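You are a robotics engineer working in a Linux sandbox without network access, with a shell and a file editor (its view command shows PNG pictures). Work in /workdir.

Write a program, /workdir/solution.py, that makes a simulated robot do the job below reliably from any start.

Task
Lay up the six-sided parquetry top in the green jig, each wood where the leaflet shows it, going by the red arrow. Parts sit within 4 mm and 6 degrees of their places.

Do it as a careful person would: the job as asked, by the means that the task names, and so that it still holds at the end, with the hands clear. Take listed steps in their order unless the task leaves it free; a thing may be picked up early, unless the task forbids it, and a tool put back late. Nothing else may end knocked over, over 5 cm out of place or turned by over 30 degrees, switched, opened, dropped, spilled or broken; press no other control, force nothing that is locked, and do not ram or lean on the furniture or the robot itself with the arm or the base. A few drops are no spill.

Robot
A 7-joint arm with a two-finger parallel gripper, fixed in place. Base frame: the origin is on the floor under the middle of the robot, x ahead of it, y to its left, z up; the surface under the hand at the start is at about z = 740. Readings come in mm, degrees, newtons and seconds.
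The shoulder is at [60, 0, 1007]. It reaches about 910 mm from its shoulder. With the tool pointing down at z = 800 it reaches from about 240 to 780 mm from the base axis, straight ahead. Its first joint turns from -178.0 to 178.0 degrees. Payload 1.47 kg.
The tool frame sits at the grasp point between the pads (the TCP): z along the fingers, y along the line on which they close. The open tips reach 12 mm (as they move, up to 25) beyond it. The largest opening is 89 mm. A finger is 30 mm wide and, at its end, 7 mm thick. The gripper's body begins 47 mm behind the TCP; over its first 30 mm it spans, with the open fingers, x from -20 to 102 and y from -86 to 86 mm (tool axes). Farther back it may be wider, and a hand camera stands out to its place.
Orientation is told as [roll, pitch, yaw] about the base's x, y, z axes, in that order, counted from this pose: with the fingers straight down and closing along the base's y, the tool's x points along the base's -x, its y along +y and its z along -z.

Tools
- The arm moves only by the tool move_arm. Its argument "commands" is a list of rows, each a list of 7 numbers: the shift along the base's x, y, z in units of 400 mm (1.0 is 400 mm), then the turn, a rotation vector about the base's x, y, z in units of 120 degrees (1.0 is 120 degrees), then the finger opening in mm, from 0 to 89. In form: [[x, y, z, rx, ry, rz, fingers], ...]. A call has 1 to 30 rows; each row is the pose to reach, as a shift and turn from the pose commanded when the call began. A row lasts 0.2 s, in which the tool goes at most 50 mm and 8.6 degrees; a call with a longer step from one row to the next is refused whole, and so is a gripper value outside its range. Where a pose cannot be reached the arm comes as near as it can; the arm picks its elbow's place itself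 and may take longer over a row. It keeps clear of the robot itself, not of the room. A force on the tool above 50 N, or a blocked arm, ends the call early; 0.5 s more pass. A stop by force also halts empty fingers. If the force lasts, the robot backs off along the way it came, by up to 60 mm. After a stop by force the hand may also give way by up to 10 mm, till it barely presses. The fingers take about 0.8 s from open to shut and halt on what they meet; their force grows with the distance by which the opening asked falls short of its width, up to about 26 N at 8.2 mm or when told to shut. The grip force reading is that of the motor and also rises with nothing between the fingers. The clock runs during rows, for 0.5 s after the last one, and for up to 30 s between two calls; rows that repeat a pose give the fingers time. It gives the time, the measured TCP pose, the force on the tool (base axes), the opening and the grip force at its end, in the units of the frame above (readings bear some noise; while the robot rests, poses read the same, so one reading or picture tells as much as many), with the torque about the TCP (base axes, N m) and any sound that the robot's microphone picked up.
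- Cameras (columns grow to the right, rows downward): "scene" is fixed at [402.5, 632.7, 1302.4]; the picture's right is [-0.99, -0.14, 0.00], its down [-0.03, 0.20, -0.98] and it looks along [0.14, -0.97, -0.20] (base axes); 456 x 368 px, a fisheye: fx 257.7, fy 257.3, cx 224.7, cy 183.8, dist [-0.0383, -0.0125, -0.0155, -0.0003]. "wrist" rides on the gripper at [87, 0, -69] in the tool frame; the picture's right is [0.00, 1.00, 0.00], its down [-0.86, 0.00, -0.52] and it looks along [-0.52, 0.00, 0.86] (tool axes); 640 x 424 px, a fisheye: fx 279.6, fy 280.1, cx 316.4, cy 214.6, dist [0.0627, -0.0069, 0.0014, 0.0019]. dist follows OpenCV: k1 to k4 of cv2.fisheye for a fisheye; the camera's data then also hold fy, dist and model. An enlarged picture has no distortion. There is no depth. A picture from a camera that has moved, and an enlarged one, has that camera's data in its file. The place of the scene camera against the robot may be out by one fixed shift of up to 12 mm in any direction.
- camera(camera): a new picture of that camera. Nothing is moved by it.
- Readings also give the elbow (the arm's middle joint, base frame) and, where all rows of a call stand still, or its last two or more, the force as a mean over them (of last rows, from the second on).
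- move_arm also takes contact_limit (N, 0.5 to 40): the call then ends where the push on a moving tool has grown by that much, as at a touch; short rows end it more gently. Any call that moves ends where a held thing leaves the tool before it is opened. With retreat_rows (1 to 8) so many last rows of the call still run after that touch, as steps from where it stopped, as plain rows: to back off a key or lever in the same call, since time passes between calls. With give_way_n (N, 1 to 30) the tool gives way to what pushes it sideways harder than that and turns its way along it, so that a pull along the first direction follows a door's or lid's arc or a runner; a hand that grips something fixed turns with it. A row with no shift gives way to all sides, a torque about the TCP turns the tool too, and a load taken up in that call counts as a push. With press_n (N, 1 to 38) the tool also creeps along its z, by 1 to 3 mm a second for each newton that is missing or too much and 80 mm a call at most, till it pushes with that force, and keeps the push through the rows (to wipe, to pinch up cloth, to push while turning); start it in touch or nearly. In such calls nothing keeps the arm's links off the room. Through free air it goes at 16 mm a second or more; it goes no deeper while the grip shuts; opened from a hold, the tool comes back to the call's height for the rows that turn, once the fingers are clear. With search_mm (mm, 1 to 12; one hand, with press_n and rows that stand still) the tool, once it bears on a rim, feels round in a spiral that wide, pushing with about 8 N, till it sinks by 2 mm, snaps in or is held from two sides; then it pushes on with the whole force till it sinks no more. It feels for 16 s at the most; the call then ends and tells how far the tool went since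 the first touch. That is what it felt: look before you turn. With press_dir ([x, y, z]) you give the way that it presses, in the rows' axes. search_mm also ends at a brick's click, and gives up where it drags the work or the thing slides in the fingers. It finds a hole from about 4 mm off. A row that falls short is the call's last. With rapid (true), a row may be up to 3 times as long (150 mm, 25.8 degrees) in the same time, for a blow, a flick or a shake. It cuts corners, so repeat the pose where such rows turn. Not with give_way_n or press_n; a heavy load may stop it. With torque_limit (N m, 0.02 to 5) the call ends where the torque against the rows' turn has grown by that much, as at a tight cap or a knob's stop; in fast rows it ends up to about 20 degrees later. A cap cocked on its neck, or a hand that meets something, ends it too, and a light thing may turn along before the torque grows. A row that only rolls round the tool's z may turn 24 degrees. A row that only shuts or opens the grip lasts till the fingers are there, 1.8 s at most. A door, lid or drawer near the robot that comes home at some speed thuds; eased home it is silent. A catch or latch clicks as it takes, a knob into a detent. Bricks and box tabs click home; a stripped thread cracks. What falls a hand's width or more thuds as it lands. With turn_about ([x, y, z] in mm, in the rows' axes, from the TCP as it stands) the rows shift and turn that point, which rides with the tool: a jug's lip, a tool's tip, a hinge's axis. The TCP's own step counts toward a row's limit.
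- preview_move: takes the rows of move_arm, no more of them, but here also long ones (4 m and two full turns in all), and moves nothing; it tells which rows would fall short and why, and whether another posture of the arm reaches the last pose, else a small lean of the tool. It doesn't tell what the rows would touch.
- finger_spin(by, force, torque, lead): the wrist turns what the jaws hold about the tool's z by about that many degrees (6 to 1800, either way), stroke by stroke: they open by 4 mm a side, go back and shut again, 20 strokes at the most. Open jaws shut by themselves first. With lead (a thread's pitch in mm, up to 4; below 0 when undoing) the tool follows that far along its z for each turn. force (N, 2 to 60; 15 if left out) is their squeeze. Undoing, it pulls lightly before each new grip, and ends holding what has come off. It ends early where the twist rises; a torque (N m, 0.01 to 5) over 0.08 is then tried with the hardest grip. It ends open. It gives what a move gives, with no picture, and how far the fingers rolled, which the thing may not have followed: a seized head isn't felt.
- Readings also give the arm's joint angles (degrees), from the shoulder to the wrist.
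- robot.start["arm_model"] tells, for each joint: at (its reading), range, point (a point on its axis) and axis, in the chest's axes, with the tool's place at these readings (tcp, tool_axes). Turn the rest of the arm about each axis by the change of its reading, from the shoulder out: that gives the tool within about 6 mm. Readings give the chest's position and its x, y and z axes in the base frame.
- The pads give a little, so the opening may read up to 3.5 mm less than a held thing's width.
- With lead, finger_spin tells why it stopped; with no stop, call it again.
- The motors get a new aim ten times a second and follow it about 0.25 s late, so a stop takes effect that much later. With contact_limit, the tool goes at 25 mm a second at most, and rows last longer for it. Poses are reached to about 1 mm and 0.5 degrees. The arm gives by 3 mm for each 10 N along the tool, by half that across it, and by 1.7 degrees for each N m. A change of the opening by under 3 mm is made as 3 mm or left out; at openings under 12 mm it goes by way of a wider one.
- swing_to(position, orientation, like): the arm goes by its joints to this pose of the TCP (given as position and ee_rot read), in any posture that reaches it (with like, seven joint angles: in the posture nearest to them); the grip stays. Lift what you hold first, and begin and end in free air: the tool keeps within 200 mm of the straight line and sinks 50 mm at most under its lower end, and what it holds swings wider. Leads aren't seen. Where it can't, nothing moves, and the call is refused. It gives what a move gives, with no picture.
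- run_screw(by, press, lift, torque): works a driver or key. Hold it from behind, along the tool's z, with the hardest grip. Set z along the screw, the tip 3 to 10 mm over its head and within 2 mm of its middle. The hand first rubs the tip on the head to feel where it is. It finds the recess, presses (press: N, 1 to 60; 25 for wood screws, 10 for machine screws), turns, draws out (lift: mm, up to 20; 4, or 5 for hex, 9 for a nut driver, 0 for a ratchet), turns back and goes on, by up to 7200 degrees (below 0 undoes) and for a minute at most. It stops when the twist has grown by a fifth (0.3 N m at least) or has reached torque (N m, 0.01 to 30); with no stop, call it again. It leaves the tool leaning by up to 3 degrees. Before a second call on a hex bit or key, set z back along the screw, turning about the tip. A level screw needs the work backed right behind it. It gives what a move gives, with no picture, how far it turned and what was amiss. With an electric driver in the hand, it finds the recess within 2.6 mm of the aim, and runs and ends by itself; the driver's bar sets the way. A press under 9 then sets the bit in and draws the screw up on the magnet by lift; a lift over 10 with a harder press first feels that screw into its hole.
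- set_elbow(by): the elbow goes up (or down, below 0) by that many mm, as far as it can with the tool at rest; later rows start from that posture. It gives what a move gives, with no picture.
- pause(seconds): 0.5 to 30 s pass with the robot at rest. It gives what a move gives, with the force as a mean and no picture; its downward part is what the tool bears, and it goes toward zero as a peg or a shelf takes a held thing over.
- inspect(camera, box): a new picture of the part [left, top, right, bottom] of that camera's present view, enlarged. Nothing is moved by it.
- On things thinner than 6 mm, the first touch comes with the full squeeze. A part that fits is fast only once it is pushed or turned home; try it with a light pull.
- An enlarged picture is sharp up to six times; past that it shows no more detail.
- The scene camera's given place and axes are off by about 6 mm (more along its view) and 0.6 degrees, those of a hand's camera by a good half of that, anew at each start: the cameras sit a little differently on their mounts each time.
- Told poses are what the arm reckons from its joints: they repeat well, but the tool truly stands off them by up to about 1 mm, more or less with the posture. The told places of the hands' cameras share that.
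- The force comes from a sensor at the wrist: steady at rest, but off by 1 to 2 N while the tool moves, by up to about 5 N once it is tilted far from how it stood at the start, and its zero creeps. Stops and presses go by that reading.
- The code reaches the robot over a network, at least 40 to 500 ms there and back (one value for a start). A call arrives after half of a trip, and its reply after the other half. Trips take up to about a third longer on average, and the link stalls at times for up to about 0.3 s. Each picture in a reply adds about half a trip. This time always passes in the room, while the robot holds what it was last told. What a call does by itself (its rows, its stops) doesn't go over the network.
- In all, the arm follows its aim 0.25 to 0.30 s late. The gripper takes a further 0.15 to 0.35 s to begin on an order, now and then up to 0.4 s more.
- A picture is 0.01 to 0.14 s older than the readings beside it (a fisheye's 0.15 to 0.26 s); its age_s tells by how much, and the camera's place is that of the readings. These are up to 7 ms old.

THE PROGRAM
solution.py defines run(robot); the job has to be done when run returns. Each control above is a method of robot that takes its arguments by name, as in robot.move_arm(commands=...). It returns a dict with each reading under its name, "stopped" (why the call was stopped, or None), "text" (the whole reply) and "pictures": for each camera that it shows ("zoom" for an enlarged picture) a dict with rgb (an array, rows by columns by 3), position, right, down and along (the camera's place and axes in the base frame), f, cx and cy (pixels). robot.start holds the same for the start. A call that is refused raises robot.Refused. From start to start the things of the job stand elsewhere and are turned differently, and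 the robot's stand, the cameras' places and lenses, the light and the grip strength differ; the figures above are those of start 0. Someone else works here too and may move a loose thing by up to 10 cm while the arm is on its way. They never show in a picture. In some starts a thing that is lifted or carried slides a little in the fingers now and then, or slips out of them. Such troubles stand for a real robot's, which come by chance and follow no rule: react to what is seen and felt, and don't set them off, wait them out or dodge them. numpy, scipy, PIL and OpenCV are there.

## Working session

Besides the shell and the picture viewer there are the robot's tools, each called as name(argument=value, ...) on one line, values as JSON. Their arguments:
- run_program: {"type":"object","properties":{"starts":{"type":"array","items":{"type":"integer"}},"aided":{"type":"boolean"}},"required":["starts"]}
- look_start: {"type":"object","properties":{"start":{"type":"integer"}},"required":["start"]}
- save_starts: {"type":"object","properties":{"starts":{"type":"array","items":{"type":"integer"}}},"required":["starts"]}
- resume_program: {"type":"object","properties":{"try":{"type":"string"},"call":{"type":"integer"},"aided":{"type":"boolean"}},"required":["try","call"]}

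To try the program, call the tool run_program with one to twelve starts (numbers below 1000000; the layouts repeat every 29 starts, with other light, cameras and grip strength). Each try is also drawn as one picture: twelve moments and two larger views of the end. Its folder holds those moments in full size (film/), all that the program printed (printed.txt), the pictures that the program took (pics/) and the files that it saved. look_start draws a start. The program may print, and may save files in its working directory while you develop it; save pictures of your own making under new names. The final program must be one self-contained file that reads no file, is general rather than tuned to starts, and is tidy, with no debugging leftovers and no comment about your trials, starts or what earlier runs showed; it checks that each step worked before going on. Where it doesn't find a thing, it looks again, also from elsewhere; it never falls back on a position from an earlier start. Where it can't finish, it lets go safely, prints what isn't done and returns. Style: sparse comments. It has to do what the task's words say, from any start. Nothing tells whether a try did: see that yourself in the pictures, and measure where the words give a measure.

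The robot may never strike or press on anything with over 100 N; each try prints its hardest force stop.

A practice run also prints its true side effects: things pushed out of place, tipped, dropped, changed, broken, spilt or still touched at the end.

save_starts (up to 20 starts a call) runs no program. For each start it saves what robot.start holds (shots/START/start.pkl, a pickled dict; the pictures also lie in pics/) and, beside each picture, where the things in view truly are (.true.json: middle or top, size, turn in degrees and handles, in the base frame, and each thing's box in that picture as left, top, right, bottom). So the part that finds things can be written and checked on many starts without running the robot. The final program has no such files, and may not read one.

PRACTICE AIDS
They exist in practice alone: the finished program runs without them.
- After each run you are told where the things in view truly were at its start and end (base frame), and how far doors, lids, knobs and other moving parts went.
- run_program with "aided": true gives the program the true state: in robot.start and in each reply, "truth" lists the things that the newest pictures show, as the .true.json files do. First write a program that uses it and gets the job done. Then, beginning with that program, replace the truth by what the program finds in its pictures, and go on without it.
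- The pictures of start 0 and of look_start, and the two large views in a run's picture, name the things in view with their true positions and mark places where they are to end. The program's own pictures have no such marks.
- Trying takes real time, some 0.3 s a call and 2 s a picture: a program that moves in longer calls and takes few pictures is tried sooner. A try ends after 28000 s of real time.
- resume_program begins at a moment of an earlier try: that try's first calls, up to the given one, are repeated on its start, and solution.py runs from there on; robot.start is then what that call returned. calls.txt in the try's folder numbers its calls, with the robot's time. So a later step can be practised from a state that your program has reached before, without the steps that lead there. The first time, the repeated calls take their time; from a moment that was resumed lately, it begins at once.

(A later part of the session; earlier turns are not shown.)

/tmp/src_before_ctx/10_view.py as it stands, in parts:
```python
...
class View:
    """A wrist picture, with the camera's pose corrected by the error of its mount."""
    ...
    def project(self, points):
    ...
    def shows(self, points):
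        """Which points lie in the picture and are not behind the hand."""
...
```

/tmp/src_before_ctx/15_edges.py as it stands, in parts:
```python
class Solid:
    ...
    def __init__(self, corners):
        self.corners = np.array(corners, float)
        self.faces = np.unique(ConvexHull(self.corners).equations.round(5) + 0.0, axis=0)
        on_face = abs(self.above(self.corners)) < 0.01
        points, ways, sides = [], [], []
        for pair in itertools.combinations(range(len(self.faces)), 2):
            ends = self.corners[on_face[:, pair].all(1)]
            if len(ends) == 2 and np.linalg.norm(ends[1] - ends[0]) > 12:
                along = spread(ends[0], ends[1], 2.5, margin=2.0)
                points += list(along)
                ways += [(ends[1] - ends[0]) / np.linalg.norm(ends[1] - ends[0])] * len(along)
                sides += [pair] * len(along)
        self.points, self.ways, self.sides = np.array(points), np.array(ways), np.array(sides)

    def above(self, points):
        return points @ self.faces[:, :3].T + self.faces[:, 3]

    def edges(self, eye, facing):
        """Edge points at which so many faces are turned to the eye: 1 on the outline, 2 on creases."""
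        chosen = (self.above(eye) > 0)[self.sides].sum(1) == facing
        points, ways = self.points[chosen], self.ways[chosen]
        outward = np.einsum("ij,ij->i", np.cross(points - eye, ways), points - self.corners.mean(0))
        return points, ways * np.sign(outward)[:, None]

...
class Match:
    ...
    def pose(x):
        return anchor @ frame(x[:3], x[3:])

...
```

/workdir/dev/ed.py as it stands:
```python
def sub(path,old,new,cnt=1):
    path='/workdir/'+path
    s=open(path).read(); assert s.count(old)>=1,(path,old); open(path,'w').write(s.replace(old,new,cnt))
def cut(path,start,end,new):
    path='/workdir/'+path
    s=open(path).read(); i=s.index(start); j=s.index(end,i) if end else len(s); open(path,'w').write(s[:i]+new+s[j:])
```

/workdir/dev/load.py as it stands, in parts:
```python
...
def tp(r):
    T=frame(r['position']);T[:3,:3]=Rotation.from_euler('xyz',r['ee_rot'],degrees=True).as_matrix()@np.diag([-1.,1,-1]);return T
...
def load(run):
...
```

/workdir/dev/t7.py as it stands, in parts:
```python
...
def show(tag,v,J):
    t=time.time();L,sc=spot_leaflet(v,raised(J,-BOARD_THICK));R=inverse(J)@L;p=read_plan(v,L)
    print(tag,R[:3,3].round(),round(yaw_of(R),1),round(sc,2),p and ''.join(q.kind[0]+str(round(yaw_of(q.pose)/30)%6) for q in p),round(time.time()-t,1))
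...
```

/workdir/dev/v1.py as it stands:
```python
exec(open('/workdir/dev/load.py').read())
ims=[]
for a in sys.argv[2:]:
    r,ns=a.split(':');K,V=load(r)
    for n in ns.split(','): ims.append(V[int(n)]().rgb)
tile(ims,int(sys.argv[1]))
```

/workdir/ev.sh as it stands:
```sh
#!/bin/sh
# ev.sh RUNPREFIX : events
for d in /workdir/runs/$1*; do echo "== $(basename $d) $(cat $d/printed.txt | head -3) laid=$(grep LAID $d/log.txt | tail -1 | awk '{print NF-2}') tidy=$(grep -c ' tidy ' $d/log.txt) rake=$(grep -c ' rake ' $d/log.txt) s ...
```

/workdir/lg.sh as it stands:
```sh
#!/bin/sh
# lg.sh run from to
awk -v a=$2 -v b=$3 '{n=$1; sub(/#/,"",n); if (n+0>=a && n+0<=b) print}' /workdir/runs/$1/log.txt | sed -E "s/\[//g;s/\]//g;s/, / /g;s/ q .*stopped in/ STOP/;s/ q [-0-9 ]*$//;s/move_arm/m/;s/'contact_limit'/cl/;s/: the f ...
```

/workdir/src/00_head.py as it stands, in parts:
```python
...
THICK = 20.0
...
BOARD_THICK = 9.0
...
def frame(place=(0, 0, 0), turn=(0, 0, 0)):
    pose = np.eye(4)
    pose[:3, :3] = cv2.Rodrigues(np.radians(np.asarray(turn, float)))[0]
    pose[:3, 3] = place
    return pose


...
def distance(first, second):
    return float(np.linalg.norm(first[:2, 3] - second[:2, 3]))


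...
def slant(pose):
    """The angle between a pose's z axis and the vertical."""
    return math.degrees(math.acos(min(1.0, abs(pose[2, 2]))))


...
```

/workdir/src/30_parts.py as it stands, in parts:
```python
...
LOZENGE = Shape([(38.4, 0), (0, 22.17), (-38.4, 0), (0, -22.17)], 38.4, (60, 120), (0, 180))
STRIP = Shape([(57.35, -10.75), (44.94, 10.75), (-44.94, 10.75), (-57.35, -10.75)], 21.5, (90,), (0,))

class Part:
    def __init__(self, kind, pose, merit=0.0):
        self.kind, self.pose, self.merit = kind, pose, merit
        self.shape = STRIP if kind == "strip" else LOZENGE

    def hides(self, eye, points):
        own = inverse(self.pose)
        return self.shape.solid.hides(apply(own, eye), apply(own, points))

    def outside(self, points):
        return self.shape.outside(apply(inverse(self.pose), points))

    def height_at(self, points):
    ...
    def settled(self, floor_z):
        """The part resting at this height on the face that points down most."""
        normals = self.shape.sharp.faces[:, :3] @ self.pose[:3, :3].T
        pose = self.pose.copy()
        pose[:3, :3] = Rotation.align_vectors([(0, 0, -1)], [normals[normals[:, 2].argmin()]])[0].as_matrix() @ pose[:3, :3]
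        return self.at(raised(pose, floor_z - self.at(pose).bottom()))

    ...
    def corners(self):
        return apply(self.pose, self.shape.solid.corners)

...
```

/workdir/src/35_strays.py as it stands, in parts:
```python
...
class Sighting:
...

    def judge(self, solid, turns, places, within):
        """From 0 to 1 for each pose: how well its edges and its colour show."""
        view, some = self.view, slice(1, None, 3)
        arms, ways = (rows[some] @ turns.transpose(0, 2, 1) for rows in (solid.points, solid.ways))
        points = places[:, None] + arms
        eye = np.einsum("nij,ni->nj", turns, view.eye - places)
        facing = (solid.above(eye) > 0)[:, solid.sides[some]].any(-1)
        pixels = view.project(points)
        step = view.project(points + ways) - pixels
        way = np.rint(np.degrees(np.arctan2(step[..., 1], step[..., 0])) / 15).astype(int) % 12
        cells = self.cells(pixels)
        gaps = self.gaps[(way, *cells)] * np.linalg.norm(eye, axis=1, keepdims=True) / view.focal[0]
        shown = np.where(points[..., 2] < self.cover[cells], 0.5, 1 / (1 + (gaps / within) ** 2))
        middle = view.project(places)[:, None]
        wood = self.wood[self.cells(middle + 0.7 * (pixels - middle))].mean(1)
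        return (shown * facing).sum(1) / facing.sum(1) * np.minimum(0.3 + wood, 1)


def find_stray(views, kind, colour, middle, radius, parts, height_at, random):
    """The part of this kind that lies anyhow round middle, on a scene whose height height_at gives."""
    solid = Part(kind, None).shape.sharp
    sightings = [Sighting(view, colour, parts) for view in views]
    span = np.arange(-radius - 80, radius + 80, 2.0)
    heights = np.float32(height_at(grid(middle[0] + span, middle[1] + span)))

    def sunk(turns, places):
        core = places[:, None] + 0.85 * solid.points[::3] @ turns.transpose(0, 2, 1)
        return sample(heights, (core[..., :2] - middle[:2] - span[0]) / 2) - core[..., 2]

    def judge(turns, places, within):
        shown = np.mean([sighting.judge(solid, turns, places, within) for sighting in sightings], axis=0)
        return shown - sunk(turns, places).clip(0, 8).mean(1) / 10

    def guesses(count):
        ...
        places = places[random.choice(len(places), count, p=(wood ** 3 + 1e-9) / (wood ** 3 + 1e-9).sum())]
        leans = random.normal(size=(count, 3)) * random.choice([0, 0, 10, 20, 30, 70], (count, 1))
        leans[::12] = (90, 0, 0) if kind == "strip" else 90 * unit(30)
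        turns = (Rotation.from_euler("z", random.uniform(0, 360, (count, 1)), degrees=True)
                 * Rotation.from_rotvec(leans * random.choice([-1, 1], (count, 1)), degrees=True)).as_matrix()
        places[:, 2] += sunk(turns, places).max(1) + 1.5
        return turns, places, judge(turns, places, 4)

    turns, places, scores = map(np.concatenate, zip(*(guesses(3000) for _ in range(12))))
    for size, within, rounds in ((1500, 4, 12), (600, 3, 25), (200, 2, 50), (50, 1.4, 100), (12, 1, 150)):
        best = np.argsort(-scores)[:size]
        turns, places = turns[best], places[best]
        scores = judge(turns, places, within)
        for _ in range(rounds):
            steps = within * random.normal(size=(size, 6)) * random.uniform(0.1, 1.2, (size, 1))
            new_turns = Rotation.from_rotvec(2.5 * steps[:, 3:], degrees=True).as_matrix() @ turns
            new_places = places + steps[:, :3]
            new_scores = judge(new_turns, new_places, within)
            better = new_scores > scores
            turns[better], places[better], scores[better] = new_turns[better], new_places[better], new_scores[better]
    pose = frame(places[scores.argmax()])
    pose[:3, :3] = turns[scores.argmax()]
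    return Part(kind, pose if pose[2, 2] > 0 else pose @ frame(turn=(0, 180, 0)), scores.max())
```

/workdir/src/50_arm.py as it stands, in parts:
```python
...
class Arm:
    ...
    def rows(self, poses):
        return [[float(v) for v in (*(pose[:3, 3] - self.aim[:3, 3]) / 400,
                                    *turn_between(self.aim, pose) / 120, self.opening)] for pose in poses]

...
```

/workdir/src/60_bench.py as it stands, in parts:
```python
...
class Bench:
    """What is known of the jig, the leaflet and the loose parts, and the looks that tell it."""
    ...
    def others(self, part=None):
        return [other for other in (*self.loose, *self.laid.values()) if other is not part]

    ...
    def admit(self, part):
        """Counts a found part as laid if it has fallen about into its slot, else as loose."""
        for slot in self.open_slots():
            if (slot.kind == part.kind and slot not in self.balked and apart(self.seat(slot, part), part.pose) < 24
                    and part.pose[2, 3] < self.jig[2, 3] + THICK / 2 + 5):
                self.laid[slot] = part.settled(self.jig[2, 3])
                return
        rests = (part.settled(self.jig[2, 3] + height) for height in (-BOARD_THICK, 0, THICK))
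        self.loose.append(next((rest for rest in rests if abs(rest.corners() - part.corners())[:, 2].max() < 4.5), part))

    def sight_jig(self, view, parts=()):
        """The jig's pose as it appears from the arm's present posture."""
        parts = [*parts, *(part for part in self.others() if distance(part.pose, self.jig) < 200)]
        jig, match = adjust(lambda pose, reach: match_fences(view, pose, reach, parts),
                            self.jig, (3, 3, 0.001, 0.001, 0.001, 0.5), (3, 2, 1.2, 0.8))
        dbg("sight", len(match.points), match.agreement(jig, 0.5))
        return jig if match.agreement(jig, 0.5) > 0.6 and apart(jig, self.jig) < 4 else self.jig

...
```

```bash
cd /workdir; sed -i 's/TROUBLE|STRAY/UNWIND|TROUBLE|STRAY/' ev.sh; ./ev.sh 013 135 22
```

```text
== 013_start58  laid=18 tidy=6 rake=2 shift=6 #716 END real 1265.31 cpu 249.53
#53 STRAY strip 0.75 [574.34, -274.8, 749.56] yaw -126.26 tilt 86.88 true ([574.0, -276.0, 751.0], -127.0, 90)
    60 move 2 stopped in row 2: the held thing left the tool; the commanded pose is now the measured one
#60 TROUBLE a part slipped out of the fingers
#67 STRAY strip 0.72 [595.24, -349.75, 750.85] yaw 32.72 tilt 86.71 true ([596.0, -353.0, 751.0], 33.0, 90)
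#85 STRAY strip 0.65 [620.83, -319.32, 752.6] yaw -152.56 tilt 83.0 true ([621.0, -322.0, 751.0], 28.0, 90)
#101 STRAY strip 0.32 [471.65, -51.64, 765.69] yaw -178.71 tilt 24.08 true ([674.0, -24.0, 750.0], 89.0, 0)
#118 UNWIND
#124 STRAY strip 0.31 [379.72, 127.89, 775.04] yaw -114.6 tilt 63.43 true ([666.0, 170.0, 750.0], 107.0, 0)
#124 STRAY maple 0.83 [300.72, 216.43, 751.15] yaw 135.49 tilt 0.92 true ([301.0, 215.0, 750.0], -45.0, 0)
#130 STRAY strip 0.32 [377.85, 9.89, 764.64] yaw 121.21 tilt 23.32 true ([674.0, -24.0, 750.0], 89.0, 0)
#134 TROUBLE the fingers met something on the way down
#141 STRAY strip 0.79 [640.8, -343.08, 750.53] yaw -158.06 tilt 0.62 true ([641.0, -345.0, 750.0], -158.0, 0)
#141 STRAY strip 0.66 [621.64, -319.98, 751.49] yaw -152.46 tilt 86.21 true ([621.0, -322.0, 751.0], 28.0, 90)
#149 STRAY strip 0.7 [621.52, -320.02, 751.96] yaw -151.67 tilt 85.38 true ([621.0, -322.0, 751.0], 28.0, 90)
#165 STRAY strip 0.77 [655.73, -293.36, 750.12] yaw 25.5 tilt 0.47 true ([652.0, -298.0, 751.0], 25.0, 90)
#281 GONE {'strip': 1}
#289 STRAY strip 0.73 [651.83, -295.6, 750.49] yaw 25.12 tilt 0.74 true ([652.0, -298.0, 751.0], 25.0, 90)
#291 GONE {'strip': 1}
#299 STRAY strip 0.73 [649.58, -296.96, 750.71] yaw -154.95 tilt 2.86 true ([652.0, -298.0, 751.0], 25.0, 90)
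#301 GONE {'strip': 1}
#309 STRAY strip 0.74 [650.55, -296.12, 751.39] yaw 25.11 tilt 3.2 true ([652.0, -298.0, 751.0], 25.0, 90)
#309 STRAY walnut 0.8 [643.93, -206.33, 751.6] yaw -178.65 tilt 1.9 true ([644.0, -208.0, 750.0], -179.0, 0)
== 013_start59  laid=18 tidy=13 rake=0 shift=5 #724 END real 1199.22 cpu 175.18
#53 STRAY strip 0.74 [533.85, -184.27, 753.54] yaw -55.6 tilt 84.33 true ([534.0, -185.0, 751.0], 125.0, 90)
#58 TROUBLE the grip missed
#65 STRAY strip 0.75 [537.79, -182.42, 753.6] yaw -55.56 tilt 83.71 true ([538.0, -183.0, 751.0], 125.0, 90)
#73 STRAY strip 0.54 [535.92, -184.35, 773.58] yaw 124.07 tilt 77.2 true ([538.0, -183.0, 751.0], 125.0, 90)
#74 UNWIND
#94 STRAY strip 0.37 [563.53, 111.08, 766.26] yaw 119.15 tilt 82.59 true ([664.0, 164.0, 750.0], 81.0, 0)
#112 STRAY strip 0.83 [655.03, -159.23, 749.8] yaw 72.7 tilt 0.57 true ([656.0, -159.0, 750.0], 73.0, 0)
#119 TROUBLE the grip missed
#126 STRAY strip 0.72 [543.34, -180.3, 752.11] yaw -55.63 tilt 87.24 true ([543.0, -180.0, 751.0], 125.0, 90)
#134 STRAY strip 0.65 [652.72, -160.73, 754.05] yaw 72.18 tilt 1.87 true ([656.0, -159.0, 750.0], 73.0, 0)
#150 STRAY strip 0.35 [472.41, -54.5, 763.68] yaw -0.45 tilt 24.62 true ([543.0, -180.0, 751.0], 125.0, 90)
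#168 STRAY strip 0.21 [374.79, 42.44, 778.44] yaw 103.0 tilt 56.54 true ([543.0, -180.0, 751.0], 125.0, 90)
#174 STRAY strip 0.26 [377.7, 9.11, 764.88] yaw 118.75 tilt 23.31 true ([543.0, -180.0, 751.0], 125.0, 90)
#266 TROUBLE a strip did not go in
    653 move 14 stopped in row 7: the held thing left the tool; the commanded pose is now the measured one
#653 TROUBLE a part slipped out of the fingers
#660 STRAY walnut 0.77 [442.75, -107.9, 748.81] yaw -139.62 tilt 1.11 true ([657.0, 31.0, 750.0], 82.0, 0)
== 013_start60  laid=18 tidy=8 rake=0 shift=5 #562 END real 780.54 cpu 79.9
#109 GONE {'strip': 1}
    461 move 3 stopped in row 3: the held thing left the tool; the commanded pose is now the measured one
#461 TROUBLE the arm was stopped on its way
#469 STRAY walnut 0.61 [209.08, 304.25, 748.88] yaw 73.78 tilt 0.65 true ([209.0, 304.0, 750.0], -106.0, 0)
== 013_start61  laid=18 tidy=1 rake=0 shift=3 #473 END real 741.92 cpu 74.2
#25 UNWIND
#58 STRAY strip 0.86 [434.74, -267.24, 750.12] yaw 18.38 tilt 1.0 true ([435.0, -267.0, 750.0], 18.0, 0)
    341 move 15 stopped in row 8: the held thing left the tool; the commanded pose is now the measured one
#341 TROUBLE the arm was stopped on its way
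#349 STRAY cherry 0.86 [448.44, -318.3, 750.12] yaw -23.03 tilt 1.7 true ([448.0, -318.0, 750.0], 157.0, 0)
== 013_start63  laid=18 tidy=4 rake=1 shift=5 #527 END real 788.77 cpu 80.39
    376 move 19 stopped in row 17: the held thing left the tool; the commanded pose is now the measured one
#376 TROUBLE a part slipped out of the fingers
#383 STRAY cherry 0.78 [446.29, 241.49, 779.42] yaw -119.8 tilt 0.24 true ([447.0, 240.0, 779.0], -120.0, 0)
    393 move 6 stopped in row 6: the held thing left the tool; the commanded pose is now the measured one
#393 TROUBLE a part slipped out of the fingers
#400 STRAY cherry 0.85 [496.95, 96.12, 750.75] yaw -113.13 tilt 4.43 true ([498.0, 95.0, 750.0], -114.0, 0)
== 013_start64  laid=18 tidy=4 rake=0 shift=3 #510 END real 742.41 cpu 83.13
#53 STRAY cherry 0.78 [176.86, 526.02, 750.36] yaw -48.75 tilt 0.78 true ([178.0, 526.0, 750.0], -48.0, 0)
    60 move 13 stopped in row 1: the held thing left the tool; the commanded pose is now the measured one
#60 TROUBLE a part slipped out of the fingers
#67 STRAY strip 0.87 [293.1, 524.52, 752.53] yaw -155.61 tilt 0.92 true ([294.0, 524.0, 750.0], 24.0, 180)
    385 move 3 stopped in row 3: the held thing left the tool; the commanded pose is now the measured one
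#385 TROUBLE a part slipped out of the fingers
#392 STRAY cherry 0.72 [698.99, 299.56, 748.79] yaw 139.83 tilt 2.31 true ([699.0, 299.0, 750.0], -41.0, 0)
== 013_start65  laid=18 tidy=4 rake=0 shift=3 #481 END real 714.88 cpu 73.63
== 013_start66  laid=18 tidy=7 rake=0 shift=14 #754 END real 1264.17 cpu 209.15
#53 STRAY strip 0.74 [613.65, 57.96, 752.51] yaw 105.61 tilt 84.3 true ([615.0, 57.0, 751.0], 106.0, 90)
#58 TROUBLE the grip missed
#65 STRAY strip 0.71 [609.74, 56.84, 753.03] yaw 105.72 tilt 79.29 true ([612.0, 57.0, 751.0], 106.0, 90)
#74 TROUBLE the grip missed
#81 STRAY strip 0.7 [601.3, 55.14, 752.99] yaw 104.61 tilt 78.69 true ([603.0, 54.0, 751.0], 105.0, 90)
#89 STRAY maple 0.8 [563.02, -69.16, 749.81] yaw 86.95 tilt 0.29 true ([564.0, -70.0, 750.0], -93.0, 0)
#96 TROUBLE the grip missed
#103 STRAY strip 0.69 [596.08, 52.09, 752.02] yaw 103.82 tilt 86.0 true ([597.0, 52.0, 751.0], 104.0, 90)
#111 STRAY strip 0.52 [596.58, 53.55, 770.27] yaw 104.24 tilt 87.02 true ([597.0, 52.0, 751.0], 104.0, 90)
#127 STRAY strip 0.56 [427.81, 438.89, 763.97] yaw -15.13 tilt 18.75 true ([339.0, 528.0, 750.0], -31.0, 0)
#127 STRAY cherry 0.12 [318.69, 256.99, 772.53] yaw 86.33 tilt 50.19 true ([255.0, 486.0, 750.0], -87.0, 0)
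#145 STRAY strip 0.87 [746.35, 21.58, 750.22] yaw 66.56 tilt 0.46 true ([747.0, 22.0, 750.0], 67.0, 0)
#145 STRAY cherry 0.41 [813.32, 161.36, 761.89] yaw 32.28 tilt 6.09 true ([821.0, 170.0, 750.0], 33.0, 0)
#151 STRAY cherry 0.13 [148.43, 323.55, 768.08] yaw 13.24 tilt 3.72 true ([255.0, 486.0, 750.0], -87.0, 0)
#172 STRAY strip 0.72 [635.66, 64.58, 752.73] yaw 103.64 tilt 84.07 true ([637.0, 64.0, 751.0], 104.0, 90)
#177 TROUBLE the grip missed
#184 STRAY strip 0.74 [619.57, 61.93, 752.08] yaw 97.51 tilt 81.71 true ([621.0, 60.0, 751.0], 97.0, 90)
#184 STRAY cherry 0.37 [689.93, 198.69, 766.39] yaw -45.99 tilt 31.29 true ([690.0, 213.0, 750.0], -52.0, 0)
#192 STRAY cherry 0.38 [688.56, 205.85, 768.44] yaw 129.63 tilt 10.64 true ([690.0, 213.0, 750.0], -52.0, 0)
#209 TROUBLE the grip missed
#216 STRAY strip 0.71 [592.42, 58.12, 752.08] yaw 96.97 tilt 73.03 true ([595.0, 58.0, 751.0], 97.0, 90)
#225 TROUBLE the grip missed
== 013_start70  laid=18 tidy=3 rake=0 shift=3 #531 END real 862.85 cpu 111.95
#45 UNWIND
#57 STRAY strip 0.53 [657.38, -97.42, 759.0] yaw -109.44 tilt 14.2 true ([657.0, -98.0, 750.0], -110.0, 0)
#63 STRAY strip 0.24 [257.86, -77.0, 754.96] yaw 91.28 tilt 24.15 true ([606.0, -246.0, 750.0], -6.0, 0)
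#249 GONE {'maple': 1}
#257 STRAY maple 0.85 [292.49, 155.46, 751.2] yaw 136.52 tilt 1.15 true ([292.0, 155.0, 750.0], -44.0, 0)
    480 move 14 stopped in row 11: the held thing left the tool; the commanded pose is now the measured one
#480 TROUBLE a part slipped out of the fingers
#487 STRAY walnut 0.86 [433.51, 234.64, 749.56] yaw 24.08 tilt 4.07 true ([618.0, 300.0, 750.0], -173.0, 0)
== 013_start71  laid=18 tidy=8 rake=0 shift=6 #571 END real 842.58 cpu 93.86
#53 STRAY strip 0.71 [97.28, 533.81, 750.11] yaw 157.75 tilt 89.64 true ([97.0, 533.0, 751.0], -22.0, 90)
#72 STRAY strip 0.71 [106.93, 552.85, 752.38] yaw -23.08 tilt 85.85 true ([107.0, 553.0, 751.0], -23.0, 90)
#91 STRAY strip 0.71 [107.07, 552.98, 751.28] yaw 156.59 tilt 87.24 true ([107.0, 553.0, 751.0], -24.0, 90)
#110 STRAY strip 0.73 [109.91, 550.16, 751.38] yaw -43.48 tilt 86.78 true ([110.0, 550.0, 751.0], 137.0, 90)
#116 TROUBLE the arm was stopped on its way
== 013_start72  laid=18 tidy=14 rake=0 shift=1 #566 END real 795.33 cpu 84.13
#113 TROUBLE the grip missed
#120 STRAY strip 0.85 [673.36, 287.86, 750.96] yaw 40.23 tilt 0.27 true ([672.0, 288.0, 750.0], 40.0, 0)
    140 move 20 stopped in row 4: the held thing left the tool; the commanded pose is now the measured one
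#140 TROUBLE a part slipped out of the fingers
#147 STRAY strip 0.8 [536.75, -400.0, 751.51] yaw 105.03 tilt 0.95 true ([537.0, -399.0, 750.0], 105.0, 0)
== 013_start73  laid=18 tidy=7 rake=0 shift=19 #1046 END real 1612.62 cpu 367.8
#25 UNWIND
#58 STRAY strip 0.72 [467.14, 197.74, 750.07] yaw -99.15 tilt 86.23 true ([467.0, 198.0, 751.0], 81.0, 90)
#77 STRAY strip 0.71 [473.21, 197.71, 752.47] yaw -99.67 tilt 85.19 true ([474.0, 198.0, 751.0], 80.0, 90)
#96 STRAY strip 0.81 [469.7, 188.43, 750.96] yaw 140.45 tilt 84.05 true ([470.0, 188.0, 751.0], 140.0, 90)
#115 STRAY strip 0.72 [471.88, 198.71, 750.98] yaw -99.26 tilt 87.85 true ([472.0, 198.0, 751.0], 80.0, 90)
#139 STRAY strip 0.75 [492.12, 196.11, 750.92] yaw -98.81 tilt 1.7 true ([492.0, 197.0, 751.0], 81.0, 90)
#141 GONE {'strip': 1}
#149 STRAY strip 0.71 [491.69, 197.61, 751.64] yaw -98.96 tilt 87.33 true ([492.0, 197.0, 751.0], 81.0, 90)
#168 STRAY strip 0.72 [512.04, 197.9, 751.52] yaw -99.24 tilt 88.15 true ([512.0, 198.0, 751.0], 81.0, 90)
#187 STRAY strip 0.69 [531.24, 193.18, 749.91] yaw 60.12 tilt 85.94 true ([531.0, 193.0, 751.0], 61.0, 90)
#206 STRAY strip 0.73 [530.67, 193.55, 750.64] yaw -119.69 tilt 1.46 true ([531.0, 194.0, 751.0], 60.0, 90)
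#208 GONE {'strip': 1}
#216 STRAY strip 0.73 [530.98, 193.94, 750.8] yaw -120.06 tilt 0.99 true ([531.0, 194.0, 751.0], 60.0, 90)
#218 GONE {'strip': 1}
#226 STRAY strip 0.74 [530.14, 192.4, 749.65] yaw 60.12 tilt 0.88 true ([531.0, 194.0, 751.0], 60.0, 90)
#228 GONE {'strip': 1}
#236 STRAY strip 0.69 [530.51, 194.24, 751.47] yaw -119.56 tilt 88.39 true ([531.0, 194.0, 751.0], 60.0, 90)
#255 STRAY strip 0.71 [506.12, 207.88, 751.11] yaw 60.37 tilt 89.79 true ([506.0, 207.0, 751.0], 61.0, 90)
#274 STRAY strip 0.75 [484.41, 198.25, 751.18] yaw 80.08 tilt 2.7 true ([485.0, 201.0, 751.0], 80.0, 90)
#276 GONE {'strip': 1}
#284 STRAY strip 0.72 [484.1, 201.04, 753.0] yaw -99.77 tilt 84.58 true ([485.0, 201.0, 751.0], 80.0, 90)
#303 STRAY strip 0.71 [465.67, 202.09, 750.74] yaw -100.47 tilt 87.36 true ([466.0, 202.0, 751.0], 80.0, 90)
```

```bash
cd /workdir && ./lg.sh 013_start59 53 59 170; ./lg.sh 013_start73 58 72 170; ./lg.sh 013_start60 459 463 200; ./lg.sh 013_start61 340 343 200; ./lg.sh 013_start61 24 29 200;  ./lg.sh 013_start71 115 118 200; ls runs/013_start73/pics | head -20
```

```text
53 inspect 147 9 473 300 
#53 STRAY strip 0.74 533.85 -184.27 753.54 yaw -55.6 tilt 84.33 true (534.0 -185.0 751.0 125.0 90)
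54 m 8  132.1 531.1 -186.6 844.9 -5.7 -0.2 124.3 F -0.4 -0.2 0.2 T 0.03 -0.06 0.0 w 33.6 0.1
#54 MOVE strip shift 95 533.85 -184.27 753.54 -77.85 39.57 -46.01 r 508 lean 5.67 open 34.0
55 m 4  133.9 528.7 -187.7 812.3 -5.7 -0.2 124.4 F 0.0 -0.2 0.0 T 0.02 -0.01 0.0 w 33.6 0.0
56 m 6 {cl: 4} 136.1 532.2 -185.9 784.8 -5.7 -0.1 124.9 F -0.1 -0.3 0.4 T 0.03 -0.02 0.0 w 33.6 0.0
57 m 2  138.4 532.1 -186.4 785.9 -5.7 -0.1 124.9 F -0.5 -0.5 3.2 T 0.01 -0.03 0.0 w 0.0 18.7
58 m 2  140.4 532.0 -186.6 784.7 -5.7 -0.1 124.9 F 0.0 -0.2 0.0 T 0.03 0.0 -0.01 w 34.0 0.1
#58 TROUBLE the grip missed
59 m 3  142.0 531.7 -185.8 844.8 -5.7 -0.1 124.9 F -0.1 0.0 0.4 T 0.0 0.0 -0.01 w 34.0 0.1
58 inspect 142 9 473 304 
#58 STRAY strip 0.72 467.14 197.74 750.07 yaw -99.15 tilt 86.23 true (467.0 198.0 751.0 81.0 90)
59 m 10  110.6 467.6 197.9 842.2 0.1 -0.1 -99.1 F 0.3 -0.2 -0.1 T 0.02 0.04 0.0 w 33.7 0.0
#59 MOVE strip shift 94 467.14 197.74 750.95 64.72 -75.95 -75.95 r 453 lean 0.0 open 34.0
60 m 4  112.0 466.7 198.1 809.1 0.1 -0.1 -99.1 F 0.0 -0.1 -0.2 T 0.01 0.0 0.01 w 33.7 0.1
61 m 6 {cl: 4} 114.0 467.4 197.5 782.0 -0.2 0.1 -99.0 F -0.2 0.2 0.0 T -0.02 0.0 0.0 w 33.7 0.1
62 m 2  115.7 467.8 197.5 782.2 -0.2 0.2 -99.0 F 0.2 0.0 -0.2 T 0.02 0.0 0.0 w 20.1 27.9
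63 m 3  116.9 467.5 197.4 829.1 -0.2 0.2 -99.1 F 0.3 0.0 -0.3 T -0.01 0.04 0.0 w 20.1 27.8
64 m 9  119.5 433.8 204.5 821.1 58.1 -0.1 -99.1 F -0.1 -0.3 -0.2 T 0.03 0.04 0.06 w 20.1 27.5
65 m 2  120.5 433.8 203.9 799.0 58.1 -0.1 -99.2 F 0.0 -0.2 -0.2 T 0.02 0.06 0.03 w 20.1 28.1
66 m 7 {cl: 3} 122.5 433.8 204.1 772.5 58.1 -0.1 -99.2 F 0.1 -0.2 -0.2 T 0.02 0.05 0.03 w 20.1 28.4
67 m 2  123.7 433.8 204.1 772.6 58.1 -0.1 -99.2 F 0.0 -0.2 0.3 T 0.02 0.07 0.03 w 24.1 0.1
68 m 5  125.3 414.3 207.2 784.9 58.1 -0.1 -99.2 F 0.1 -0.3 0.2 T 0.03 0.06 0.04 w 24.1 0.0
69 m 2  126.4 413.7 207.2 824.6 58.1 -0.1 -99.2 F 0.2 -0.2 0.0 T 0.02 0.04 0.03 w 24.1 0.0
70 m 13  129.6 432.7 181.6 910.3 -0.1 20.2 -153.6 F 0.0 -0.1 0.2 T 0.01 0.02 0.0 w 88.8 0.0
71 camera  
72 m 3  131.9 396.9 234.0 927.8 0.0 6.3 -153.5 F 0.3 -0.1 0.1 T 0.02 0.04 0.01 w 88.8 0.0
459 m 6 {cl: 4} 756.7 212.1 303.8 774.0 -0.1 -0.2 -132.4 F 0.6 0.2 0.4 T -0.05 0.08 0.01 w 51.8 0.0
460 m 2  758.7 212.1 303.9 774.4 -0.1 -0.2 -132.4 F 0.7 0.3 0.4 T -0.05 0.1 0.0 w 38.5 27.8
461 m 3  760.2 212.3 303.3 821.6 -0.1 0.1 -132.4 F 0.7 0.2 0.1 T -0.03 0.1 0.01 w 27.7 0.1 STOP row 3: the held thing left the tool; the commanded pose is now the measured one
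#461 TROUBLE the arm was stopped on its way
462 m 1  761.1 211.7 303.9 841.5 -0.1 0.1 -132.4 F 1.0 0.2 0.5 T -0.04 0.14 0.0 w 0.0 22.2
463 m 2  762.2 211.7 303.0 890.3 -0.1 0.1 -132.4 F 0.8 0.0 -0.1 T -0.01 0.1 -0.01 w 0.0 22.8
340 m 3  677.9 418.6 -468.1 821.7 -0.2 0.0 99.4 F 0.7 -0.3 -0.2 T 0.04 0.1 0.0 w 38.4 27.8
341 m 15  680.1 462.2 -258.8 823.7 0.2 0.2 137.7 F 1.0 -0.1 0.0 T 0.03 0.14 0.0 w 11.2 1.6 STOP row 8: the held thing left the tool; the commanded pose is now the measured one
#341 TROUBLE the arm was stopped on its way
342 m 1  681.3 461.9 -258.2 843.3 0.2 0.2 137.6 F 0.8 -0.1 0.1 T 0.01 0.12 0.0 w 0.0 20.8
343 m 2  682.6 462.0 -258.6 889.7 0.2 0.2 137.6 F 0.8 -0.1 -0.3 T 0.01 0.11 -0.01 w 0.0 21.5
24 inspect 216 9 379 150 
#24 leaflet 260.46 -0.71 -9.0 -0.26 0.9 m3m3m3m3c1c1c1c1w5w5w5w5
25 m 16  50.7 491.4 -354.2 977.7 0.0 15.8 71.5 F 0.2 -0.2 -0.2 T 0.02 0.01 0.0 w 88.3 0.1
#25 UNWIND
26 m 2  51.9 490.3 -354.0 985.1 -0.4 15.9 71.5 F 0.2 0.1 0.1 T 0.0 0.03 0.0 w 88.3 0.1
27 m 2  53.0 489.8 -352.8 988.4 -0.4 15.9 71.5 F 0.1 0.1 -0.1 T -0.01 0.01 0.0 w 88.3 0.1
28 m 5  55.3 353.6 -241.3 970.4 -0.1 0.1 71.5 F 0.3 0.3 0.4 T -0.03 0.05 0.0 w 88.8 0.1
29 swing_to 0  60.2 353.5 -241.4 970.3 0.0 0.2 140.7 F 0.0 0.0 -0.2 T -0.01 0.0 0.0 w 88.3 0.0
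115 m 3  216.5 109.8 549.9 828.9 -0.1 -0.1 -43.7 F 0.4 0.1 -0.1 T -0.03 0.03 -0.01 w 19.9 20.8
116 m 9  219.5 87.2 527.6 822.6 45.4 -0.1 -43.4 F -0.5 0.2 1.0 T -0.17 0.07 -0.08 w 19.9 21.0
#116 TROUBLE the arm was stopped on its way
117 m 1  220.3 88.1 526.8 841.9 45.3 -0.1 -43.4 F -0.5 0.3 0.8 T -0.18 0.05 -0.08 w 19.9 20.9
118 m 2  221.9 82.1 521.5 820.8 58.0 0.2 -43.3 F -0.7 0.5 0.7 T -0.21 0.07 -0.11 w 19.9 20.9
000_scene.json
000_scene.png
000_wrist.json
000_wrist.png
002_wrist.json
002_wrist.png
009_zoom.json
009_zoom.png
011_zoom.json
011_zoom.png
013_zoom.json
013_zoom.png
016_zoom.json
016_zoom.png
018_zoom.json
018_zoom.png
021_zoom.json
021_zoom.png
023_zoom.json
023_zoom.png
```

```bash
cd /workdir && cat dev/mk_stray.py dev/t21.py dev/t22.py; python3 dev/v1.py 3 013_start73:202,204,206 013_start59:49,51,53 && python3 -c "
import cv2;im=cv2.imread('/tmp/a.png');print(im.shape);cv2.imwrite('/tmp/a.png',cv2.resize(im,None,fx=.62,fy=.62,interpolation=cv2.INTER_AREA))"
```

```text
exec(open('/workdir/dev/load.py').read())
D=[]
for r in sorted(glob.glob('/workdir/runs/'+sys.argv[1]+'*')):
    r=r.split('/')[-1];K,V=load(r)
    cal=[k for k in K if k['tag']=='cal'][-1];L=[k for k in K if k['tag']=='leaf'][-1]['L']
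    ev=[int(l.split()[0][1:]) for l in open(f'/workdir/runs/{r}/log.txt') if 'TROUBLE a part slipped' in l]
    vs=[];seen=set()
    for k in K:
        if k['tag']=='sview': vs=vs[-2:]+[k['view']]
        if k['tag']=='stray' and k['n'] not in seen and any(0<k['n']-e<10 for e in ev):
            seen.add(k['n'])
            T={tuple(t['centre']):t for z in vs for t in z.truth or []}
            known=[p[:3,3] for _,p in k['loose']+k['laid']]
            new=[t for t in T.values() if k['kind'] in t['name'] and np.linalg.norm(np.array(known)-t['centre'],axis=1).min()>8]
            D.append(dict({a:b for a,b in k.items() if a!='view'},r=r,J=cal['J'],M=cal['M'],L=L,new=new,truth=list(T.values()),views=[(z.p,{a:b for a,b in z.last.items() if a!='pictures'},z.T0) for z in vs]))
            print(r[4:],k['n'],k['kind'],[((np.array(t['centre'])-k['middle'])[:2].round().tolist(),t['centre'][2],t['tilt']) for t in new],end=' | ')
pickle.dump(D,open('/workdir/dev/stray_'+sys.argv[1]+'.pkl','wb'))
exec(open('/workdir/dev/load.py').read())
import multiprocessing as mp
cv2.setNumThreads(1)
D=sum([pickle.load(open(f'/workdir/dev/stray_{a}.pkl','rb')) for a in sys.argv[1].split(',')],[])
def setup(d):
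    b=Bench(None);b.jig=d['J'];b.leaflet=d['L']
    b.loose=[Part(k,p) for k,p in d['loose']];b.laid={i:Part(k,p) for i,(k,p) in enumerate(d['laid'])}
    vs=[View(p,tp(l),l['gripper_width'],T0,d['M']) for p,l,T0 in d['views']]
    return b,vs
def one(i):
    d=D[i];b,vs=setup(d);out=[]
    new=[t for t in d['new'] if np.linalg.norm((t['centre']-d['middle'])[:2])<130]
    if len(new)!=1: return None
    t=new[0]
    for k in range(2):
        near=[p for p in b.others() if distance(p.pose,frame(d['middle']))<220]
        p=find_stray(vs,d['kind'],d['colour'],d['middle'],110,near,b.height_at) if 'Hunt' not in globals() else None
        out.append(p);b.loose.append(p if slant(p.pose)>4 else p.at(level(p.pose[:3,3],yaw_of(p.pose))))
    p,g=out
    return i,d['kind']=='strip',p.merit,*(p.pose[:3,3]-t['centre']),slant(p.pose)-min(t['tilt'],180-t['tilt']),g.merit,np.linalg.norm((g.pose-p.pose)[:3,3])
if __name__=='__main__':
    t0=time.time()
    E=np.array([e for e in mp.Pool(2).map(one,range(len(D))) if e]);print(len(E),time.time()-t0)
    bad=(abs(E[:,3:6]).max(1)>2.5)|(abs(E[:,6])>5)
    print(E[bad])
    for s in (0,1):
        e=E[E[:,1]==s];print('true',np.sort(e[:,2])[:6],np.median(e[:,2]),'ghost',np.sort(e[e[:,8]>8,7])[-6:],'sd',np.sqrt((e[:,3:7]**2).mean(0)))
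import sys
idx=[int(a) for a in sys.argv[2:]]
src=open('/workdir/dev/t21.py').read();exec(src[:src.index('def one')])
ims=[]
for i in idx:
    d=D[i];b,vs=setup(d)
    near=[p for p in b.others() if distance(p.pose,frame(d['middle']))<220]
    p=find_stray(vs,d['kind'],d['colour'],d['middle'],110,near,b.height_at);print(d['r'],d['n'],p.merit,six(p.pose),d['new'])
    for v in vs:
        im=np.ascontiguousarray(v.rgb.astype('u1'))
        for q in v.project(apply(p.pose,p.shape.sharp.points)): cv2.circle(im,tuple(int(x*8) for x in q),6,(255,0,0),-1,cv2.LINE_AA,3)
        ims.append(im)
tile(ims,3,scale=0.75)
(1280, 1920, 3)
```

View /tmp/a.png

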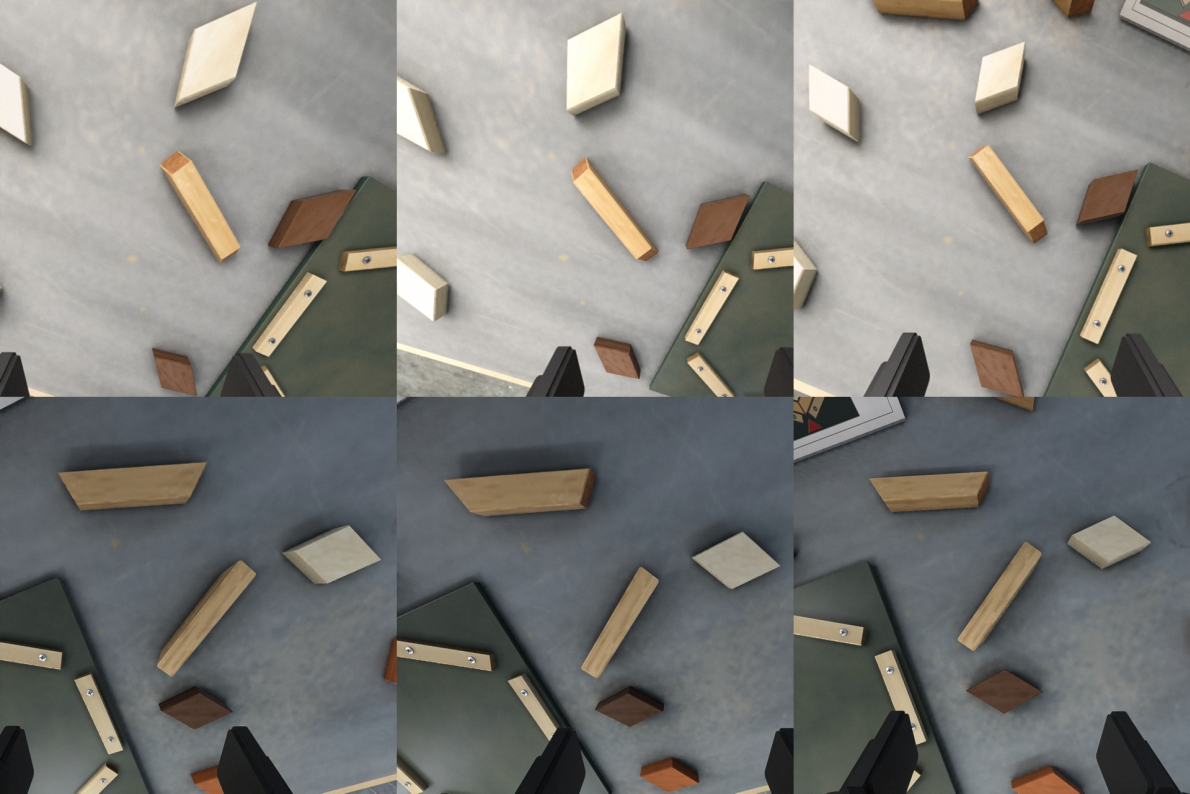

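```bash
cd /workdir && sed -i "s/ and any(0<k\['n'\]-e<10 for e in ev):/ and (len(sys.argv)>2 or any(0<k['n']-e<10 for e in ev)):/" dev/mk_stray.py && python3 dev/mk_stray.py 013 all >/dev/null && python3 - <<'EOF'
exec(open('/workdir/dev/ed.py').read())
sub('src/15_edges.py','''        points, ways, sides = [], [], []
''','''        points, ways, sides, lengths = [], [], [], []
''')
sub('src/15_edges.py','''            if len(ends) == 2 and np.linalg.norm(ends[1] - ends[0]) > 12:
''','''            length = np.linalg.norm(ends[1] - ends[0]) if len(ends) == 2 else 0
            if length > 12:
''')
sub('src/15_edges.py','''/ np.linalg.norm(ends[1] - ends[0])] * len(along)
                sides += [pair] * len(along)
        self.points, self.ways, self.sides = np.array(points), np.array(ways), np.array(sides)
''','''/ length] * len(along)
                sides += [pair] * len(along)
                lengths += [length] * len(along)
        self.points, self.ways, self.sides, self.lengths = map(np.array, (points, ways, sides, lengths))
''')
sub('src/35_strays.py','''        facing = (solid.above(eye) > 0)[:, solid.sides[some]].any(-1)
''','''        weight = (solid.above(eye) > 0)[:, solid.sides[some]].any(-1) / np.sqrt(solid.lengths[some])
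''')
sub('src/35_strays.py','(shown * facing).sum(1) / facing.sum(1)','(shown * weight).sum(1) / weight.sum(1)')
cut('src/35_strays.py','    turns, places, scores = map(','    pose = frame(places','''    def refine(turns, places, within, rounds):
        scores = judge(turns, places, within)
        for _ in range(rounds):
            steps = within * random.normal(size=(len(places), 6)) * random.uniform(0.1, 1.2, (len(places), 1))
            new_turns = Rotation.from_rotvec(2.5 * steps[:, 3:], degrees=True).as_matrix() @ turns
            new_places = places + steps[:, :3]
            new_scores = judge(new_turns, new_places, within)
            better = new_scores > scores
            turns[better], places[better], scores[better] = new_turns[better], new_places[better], new_scores[better]
        return turns, places, scores

    turns, places, scores = map(np.concatenate, zip(*(guesses(3000) for _ in range(12))))
    for count, rolls, within, rounds in ((1500, 1, 4, 12), (600, 1, 3, 25), (150, 1, 2, 40), (8, 12, 1.6, 70), (12, 1, 1, 150)):
        best = np.argsort(-scores)[:count]
        rolled = turns[best, None] @ [frame(turn=(360 * k / rolls, 0, 0))[:3, :3] for k in range(rolls)]
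        turns, places, scores = refine(rolled.reshape(-1, 3, 3), places[best].repeat(rolls, 0), within, rounds)
''')
cut('src/60_bench.py','        rests = (','    def sight_jig','''        for height in (-BOARD_THICK, 0, THICK):
            rest = part.settled(self.jig[2, 3] + height)
            change = (rest.corners() - part.corners())[:, 2]
            if abs(change.mean()) < 4 and np.ptp(change) < 6:
                part = rest
        self.loose.append(part)

''')
EOF
cat > dev/t21.py <<'EOF'
exec(open('/workdir/dev/load.py').read())
import multiprocessing as mp
cv2.setNumThreads(1)
D=sum([pickle.load(open(f'/workdir/dev/stray_{a}.pkl','rb')) for a in sys.argv[1].split(',')],[])
def setup(d):
    b=Bench(None);b.jig=d['J'];b.leaflet=d['L']
    b.loose=[Part(k,p) for k,p in d['loose']];b.laid={i:Part(k,p) for i,(k,p) in enumerate(d['laid'])}
    vs=[View(p,tp(l),l['gripper_width'],T0,d['M']) for p,l,T0 in d['views']]
    return b,vs
def one(i):
    d=D[i];b,vs=setup(d);out=[]
    new=[t for t in d['new'] if np.linalg.norm((t['centre']-d['middle'])[:2])<100]
    if len(new)!=1: return None
    t=new[0]
    for k in range(1+(i%3==0)):
        near=[p for p in b.others() if distance(p.pose,frame(d['middle']))<220]
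        p=find_stray(vs,d['kind'],d['colour'],d['middle'],110,near,b.height_at,b.random)
        b.admit(p);out.append(b.loose[-1])
    p,g=out[0],out[-1];tt=min(t['tilt'],180-t['tilt'])
    return i,(d['kind']=='strip')*(1+(tt>80)),p.merit,*(p.pose[:3,3]-t['centre']),slant(p.pose)-tt,g.merit*(g is not p),np.linalg.norm((g.pose-p.pose)[:3,3]),tt
if __name__=='__main__':
    t0=time.time()
    E=np.array([e for e in mp.Pool(2).map(one,range(len(D)),1) if e]);print(len(E),time.time()-t0)
    bad=(abs(E[:,3:6]).max(1)>2.9)|(abs(E[:,6])>5)
    print(E[bad])
    for s in (0,1,2):
        e=E[E[:,1]==s]
        if len(e): print(s,len(e),'true',np.sort(e[:,2])[:6],np.median(e[:,2]).round(2),'ghost',np.sort(e[:,7])[-6:],'sd',np.sqrt((e[:,3:7]**2).mean(0)))
EOF
OMP_NUM_THREADS=1 OPENBLAS_NUM_THREADS=1 timeout 570 python3 dev/t21.py 013
```

```text
67 186.47304248809814
[[ 12.     2.     0.67   1.73   3.39   1.85 -83.06   0.57  35.93  90.  ]
 [ 39.     2.     0.71  -1.87   0.45   1.62 -12.19   0.47  19.94  90.  ]
 [ 47.     2.     0.74  -1.17   1.32   1.74  -8.12   0.     0.    90.  ]
 [ 50.     2.     0.7   -2.    -0.13   3.11 -10.47   0.     0.    90.  ]
 [ 55.     1.     0.52  -0.22  -0.07  11.81  11.19   0.     0.     0.  ]]
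0 6 true [0.6  0.71 0.76 0.79 0.83 0.83] 0.77 ghost [0.   0.   0.   0.4  0.47 0.55] sd [0.57 0.93 0.19 0.  ]
1 9 true [0.52 0.76 0.8  0.8  0.81 0.82] 0.81 ghost [0.   0.   0.   0.42 0.44 0.47] sd [0.7  0.62 3.96 3.73]
2 52 true [0.51 0.62 0.67 0.67 0.67 0.68] 0.71 ghost [0.47 0.51 0.51 0.52 0.53 0.57] sd [ 0.84  1.11  0.7  11.79]
```

```bash
cd /workdir && python3 - <<'EOF'
exec(open('/workdir/dev/ed.py').read())
cut('src/35_strays.py','    def judge(self, solid','def find_stray','''    def edges(self, solid, facing, turns, places, within):
        """For each pose and edge point: its weight, if so many faces are turned to the eye, its pixel and how well it shows."""
        view, some = self.view, slice(1, None, 3)
        arms, ways = (rows[some] @ turns.transpose(0, 2, 1) for rows in (solid.points, solid.ways))
        points = places[:, None] + arms
        eye = np.einsum("nij,ni->nj", turns, view.eye - places)
        weights = np.isin((solid.above(eye) > 0)[:, solid.sides[some]].sum(-1), facing) / np.sqrt(solid.lengths[some])
        pixels = view.project(points)
        step = view.project(points + ways) - pixels
        way = np.rint(np.degrees(np.arctan2(step[..., 1], step[..., 0])) / 15).astype(int) % 12
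        cells = self.cells(pixels)
        gaps = self.gaps[(way, *cells)] * np.linalg.norm(eye, axis=1, keepdims=True) / view.focal[0]
        return weights, pixels, np.where(points[..., 2] < self.cover[cells], 0.5, 1 / (1 + (gaps / within) ** 2))

    def judge(self, shape, turns, places, within):
        """From 0 to 1 for each pose: how well its edges and its colour show."""
        models = [(shape.sharp, (1, 2))] if within > 1.8 else [(shape.solid, 1), (shape.sharp, 2)]
        weights, pixels, shown = map(np.hstack, zip(*(self.edges(*model, turns, places, within) for model in models)))
        middle = self.view.project(places)[:, None]
        wood = self.wood[self.cells(middle + 0.7 * (pixels - middle))].mean(1)
        return np.average(shown, 1, weights) * np.minimum(0.3 + wood, 1)


''')
sub('src/35_strays.py','solid = Part(kind, None).shape.sharp','shape = shape_of(kind)')
sub('src/35_strays.py','0.85 * solid.points','0.85 * shape.sharp.points')
sub('src/35_strays.py','sighting.judge(solid,','sighting.judge(shape,')
sub('src/30_parts.py','''class Part:
    def __init__(self, kind, pose, merit=0.0):
        self.kind, self.pose, self.merit = kind, pose, merit
        self.shape = STRIP if kind == "strip" else LOZENGE
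''','''def shape_of(kind):
    return STRIP if kind == "strip" else LOZENGE


class Part:
    def __init__(self, kind, pose, merit=0.0):
        self.kind, self.shape, self.pose, self.merit = kind, shape_of(kind), pose, merit
''')
sub('src/35_strays.py','(8, 12, 1.6, 70)','(5, 12, 1.6, 70)')
EOF
OMP_NUM_THREADS=1 OPENBLAS_NUM_THREADS=1 timeout 570 python3 dev/t21.py 013
```

```text
67 238.8812084197998
[[55.    1.    0.51 -0.34 -0.33 11.32 14.22  0.    0.    0.  ]]
0 6 true [0.63 0.74 0.81 0.82 0.83 0.88] 0.81 ghost [0.   0.   0.   0.41 0.47 0.57] sd [0.38 0.77 0.19 0.  ]
1 9 true [0.51 0.77 0.81 0.82 0.83 0.83] 0.83 ghost [0.   0.   0.   0.4  0.44 0.49] sd [0.69 0.64 3.8  4.74]
2 52 true [0.58 0.66 0.69 0.72 0.72 0.73] 0.77 ghost [0.47 0.48 0.49 0.5  0.54 0.57] sd [0.7  1.14 0.41 0.  ]
```

```bash
cd /workdir && python3 dev/v1.py 3 013_start66:180,182,184 013_start70:249 013_start60:467,469 && python3 -c "
import cv2;im=cv2.imread('/tmp/a.png');print(im.shape);cv2.imwrite('/tmp/a.png',cv2.resize(im,None,fx=.62,fy=.62,interpolation=cv2.INTER_AREA))"; python3 - <<'EOF'
exec(open('/workdir/dev/load.py').read())
K,V=load('013_start66')
for k in K:
    if k['tag']=='stray' and k['n'] in (127,184) and k['kind']=='cherry': print(k['n'],k['colour'],k['middle'],[(a[0],p[:2,3].round().tolist()) for a,p in k['loose'] if a in('cherry','walnut')])
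K,V=load('013_start60')
for k in K:
    if k['tag']=='stray': print(k['n'],k['colour'],k['middle'])
EOF
```

```text
(1280, 1920, 3)
127 [184.26 118.7   74.7 ] [405.68 336.4  768.4 ] [('w', [85.0, 434.0]), ('w', [148.0, 323.0]), ('c', [255.0, 487.0]), ('w', [764.0, 285.0]), ('c', [691.0, 213.0]), ('w', [487.0, 112.0]), ('c', [568.0, 245.0])]
184 [134.59  84.96  53.38] [638.7  65.1 768.4] [('w', [487.0, 113.0]), ('c', [691.0, 214.0]), ('c', [568.0, 246.0]), ('w', [763.0, 285.0]), ('w', [148.0, 324.0]), ('w', [85.0, 434.0]), ('c', [254.0, 486.0])]
469 [68.63 50.53 39.87] [211.7 303.  769. ]
```

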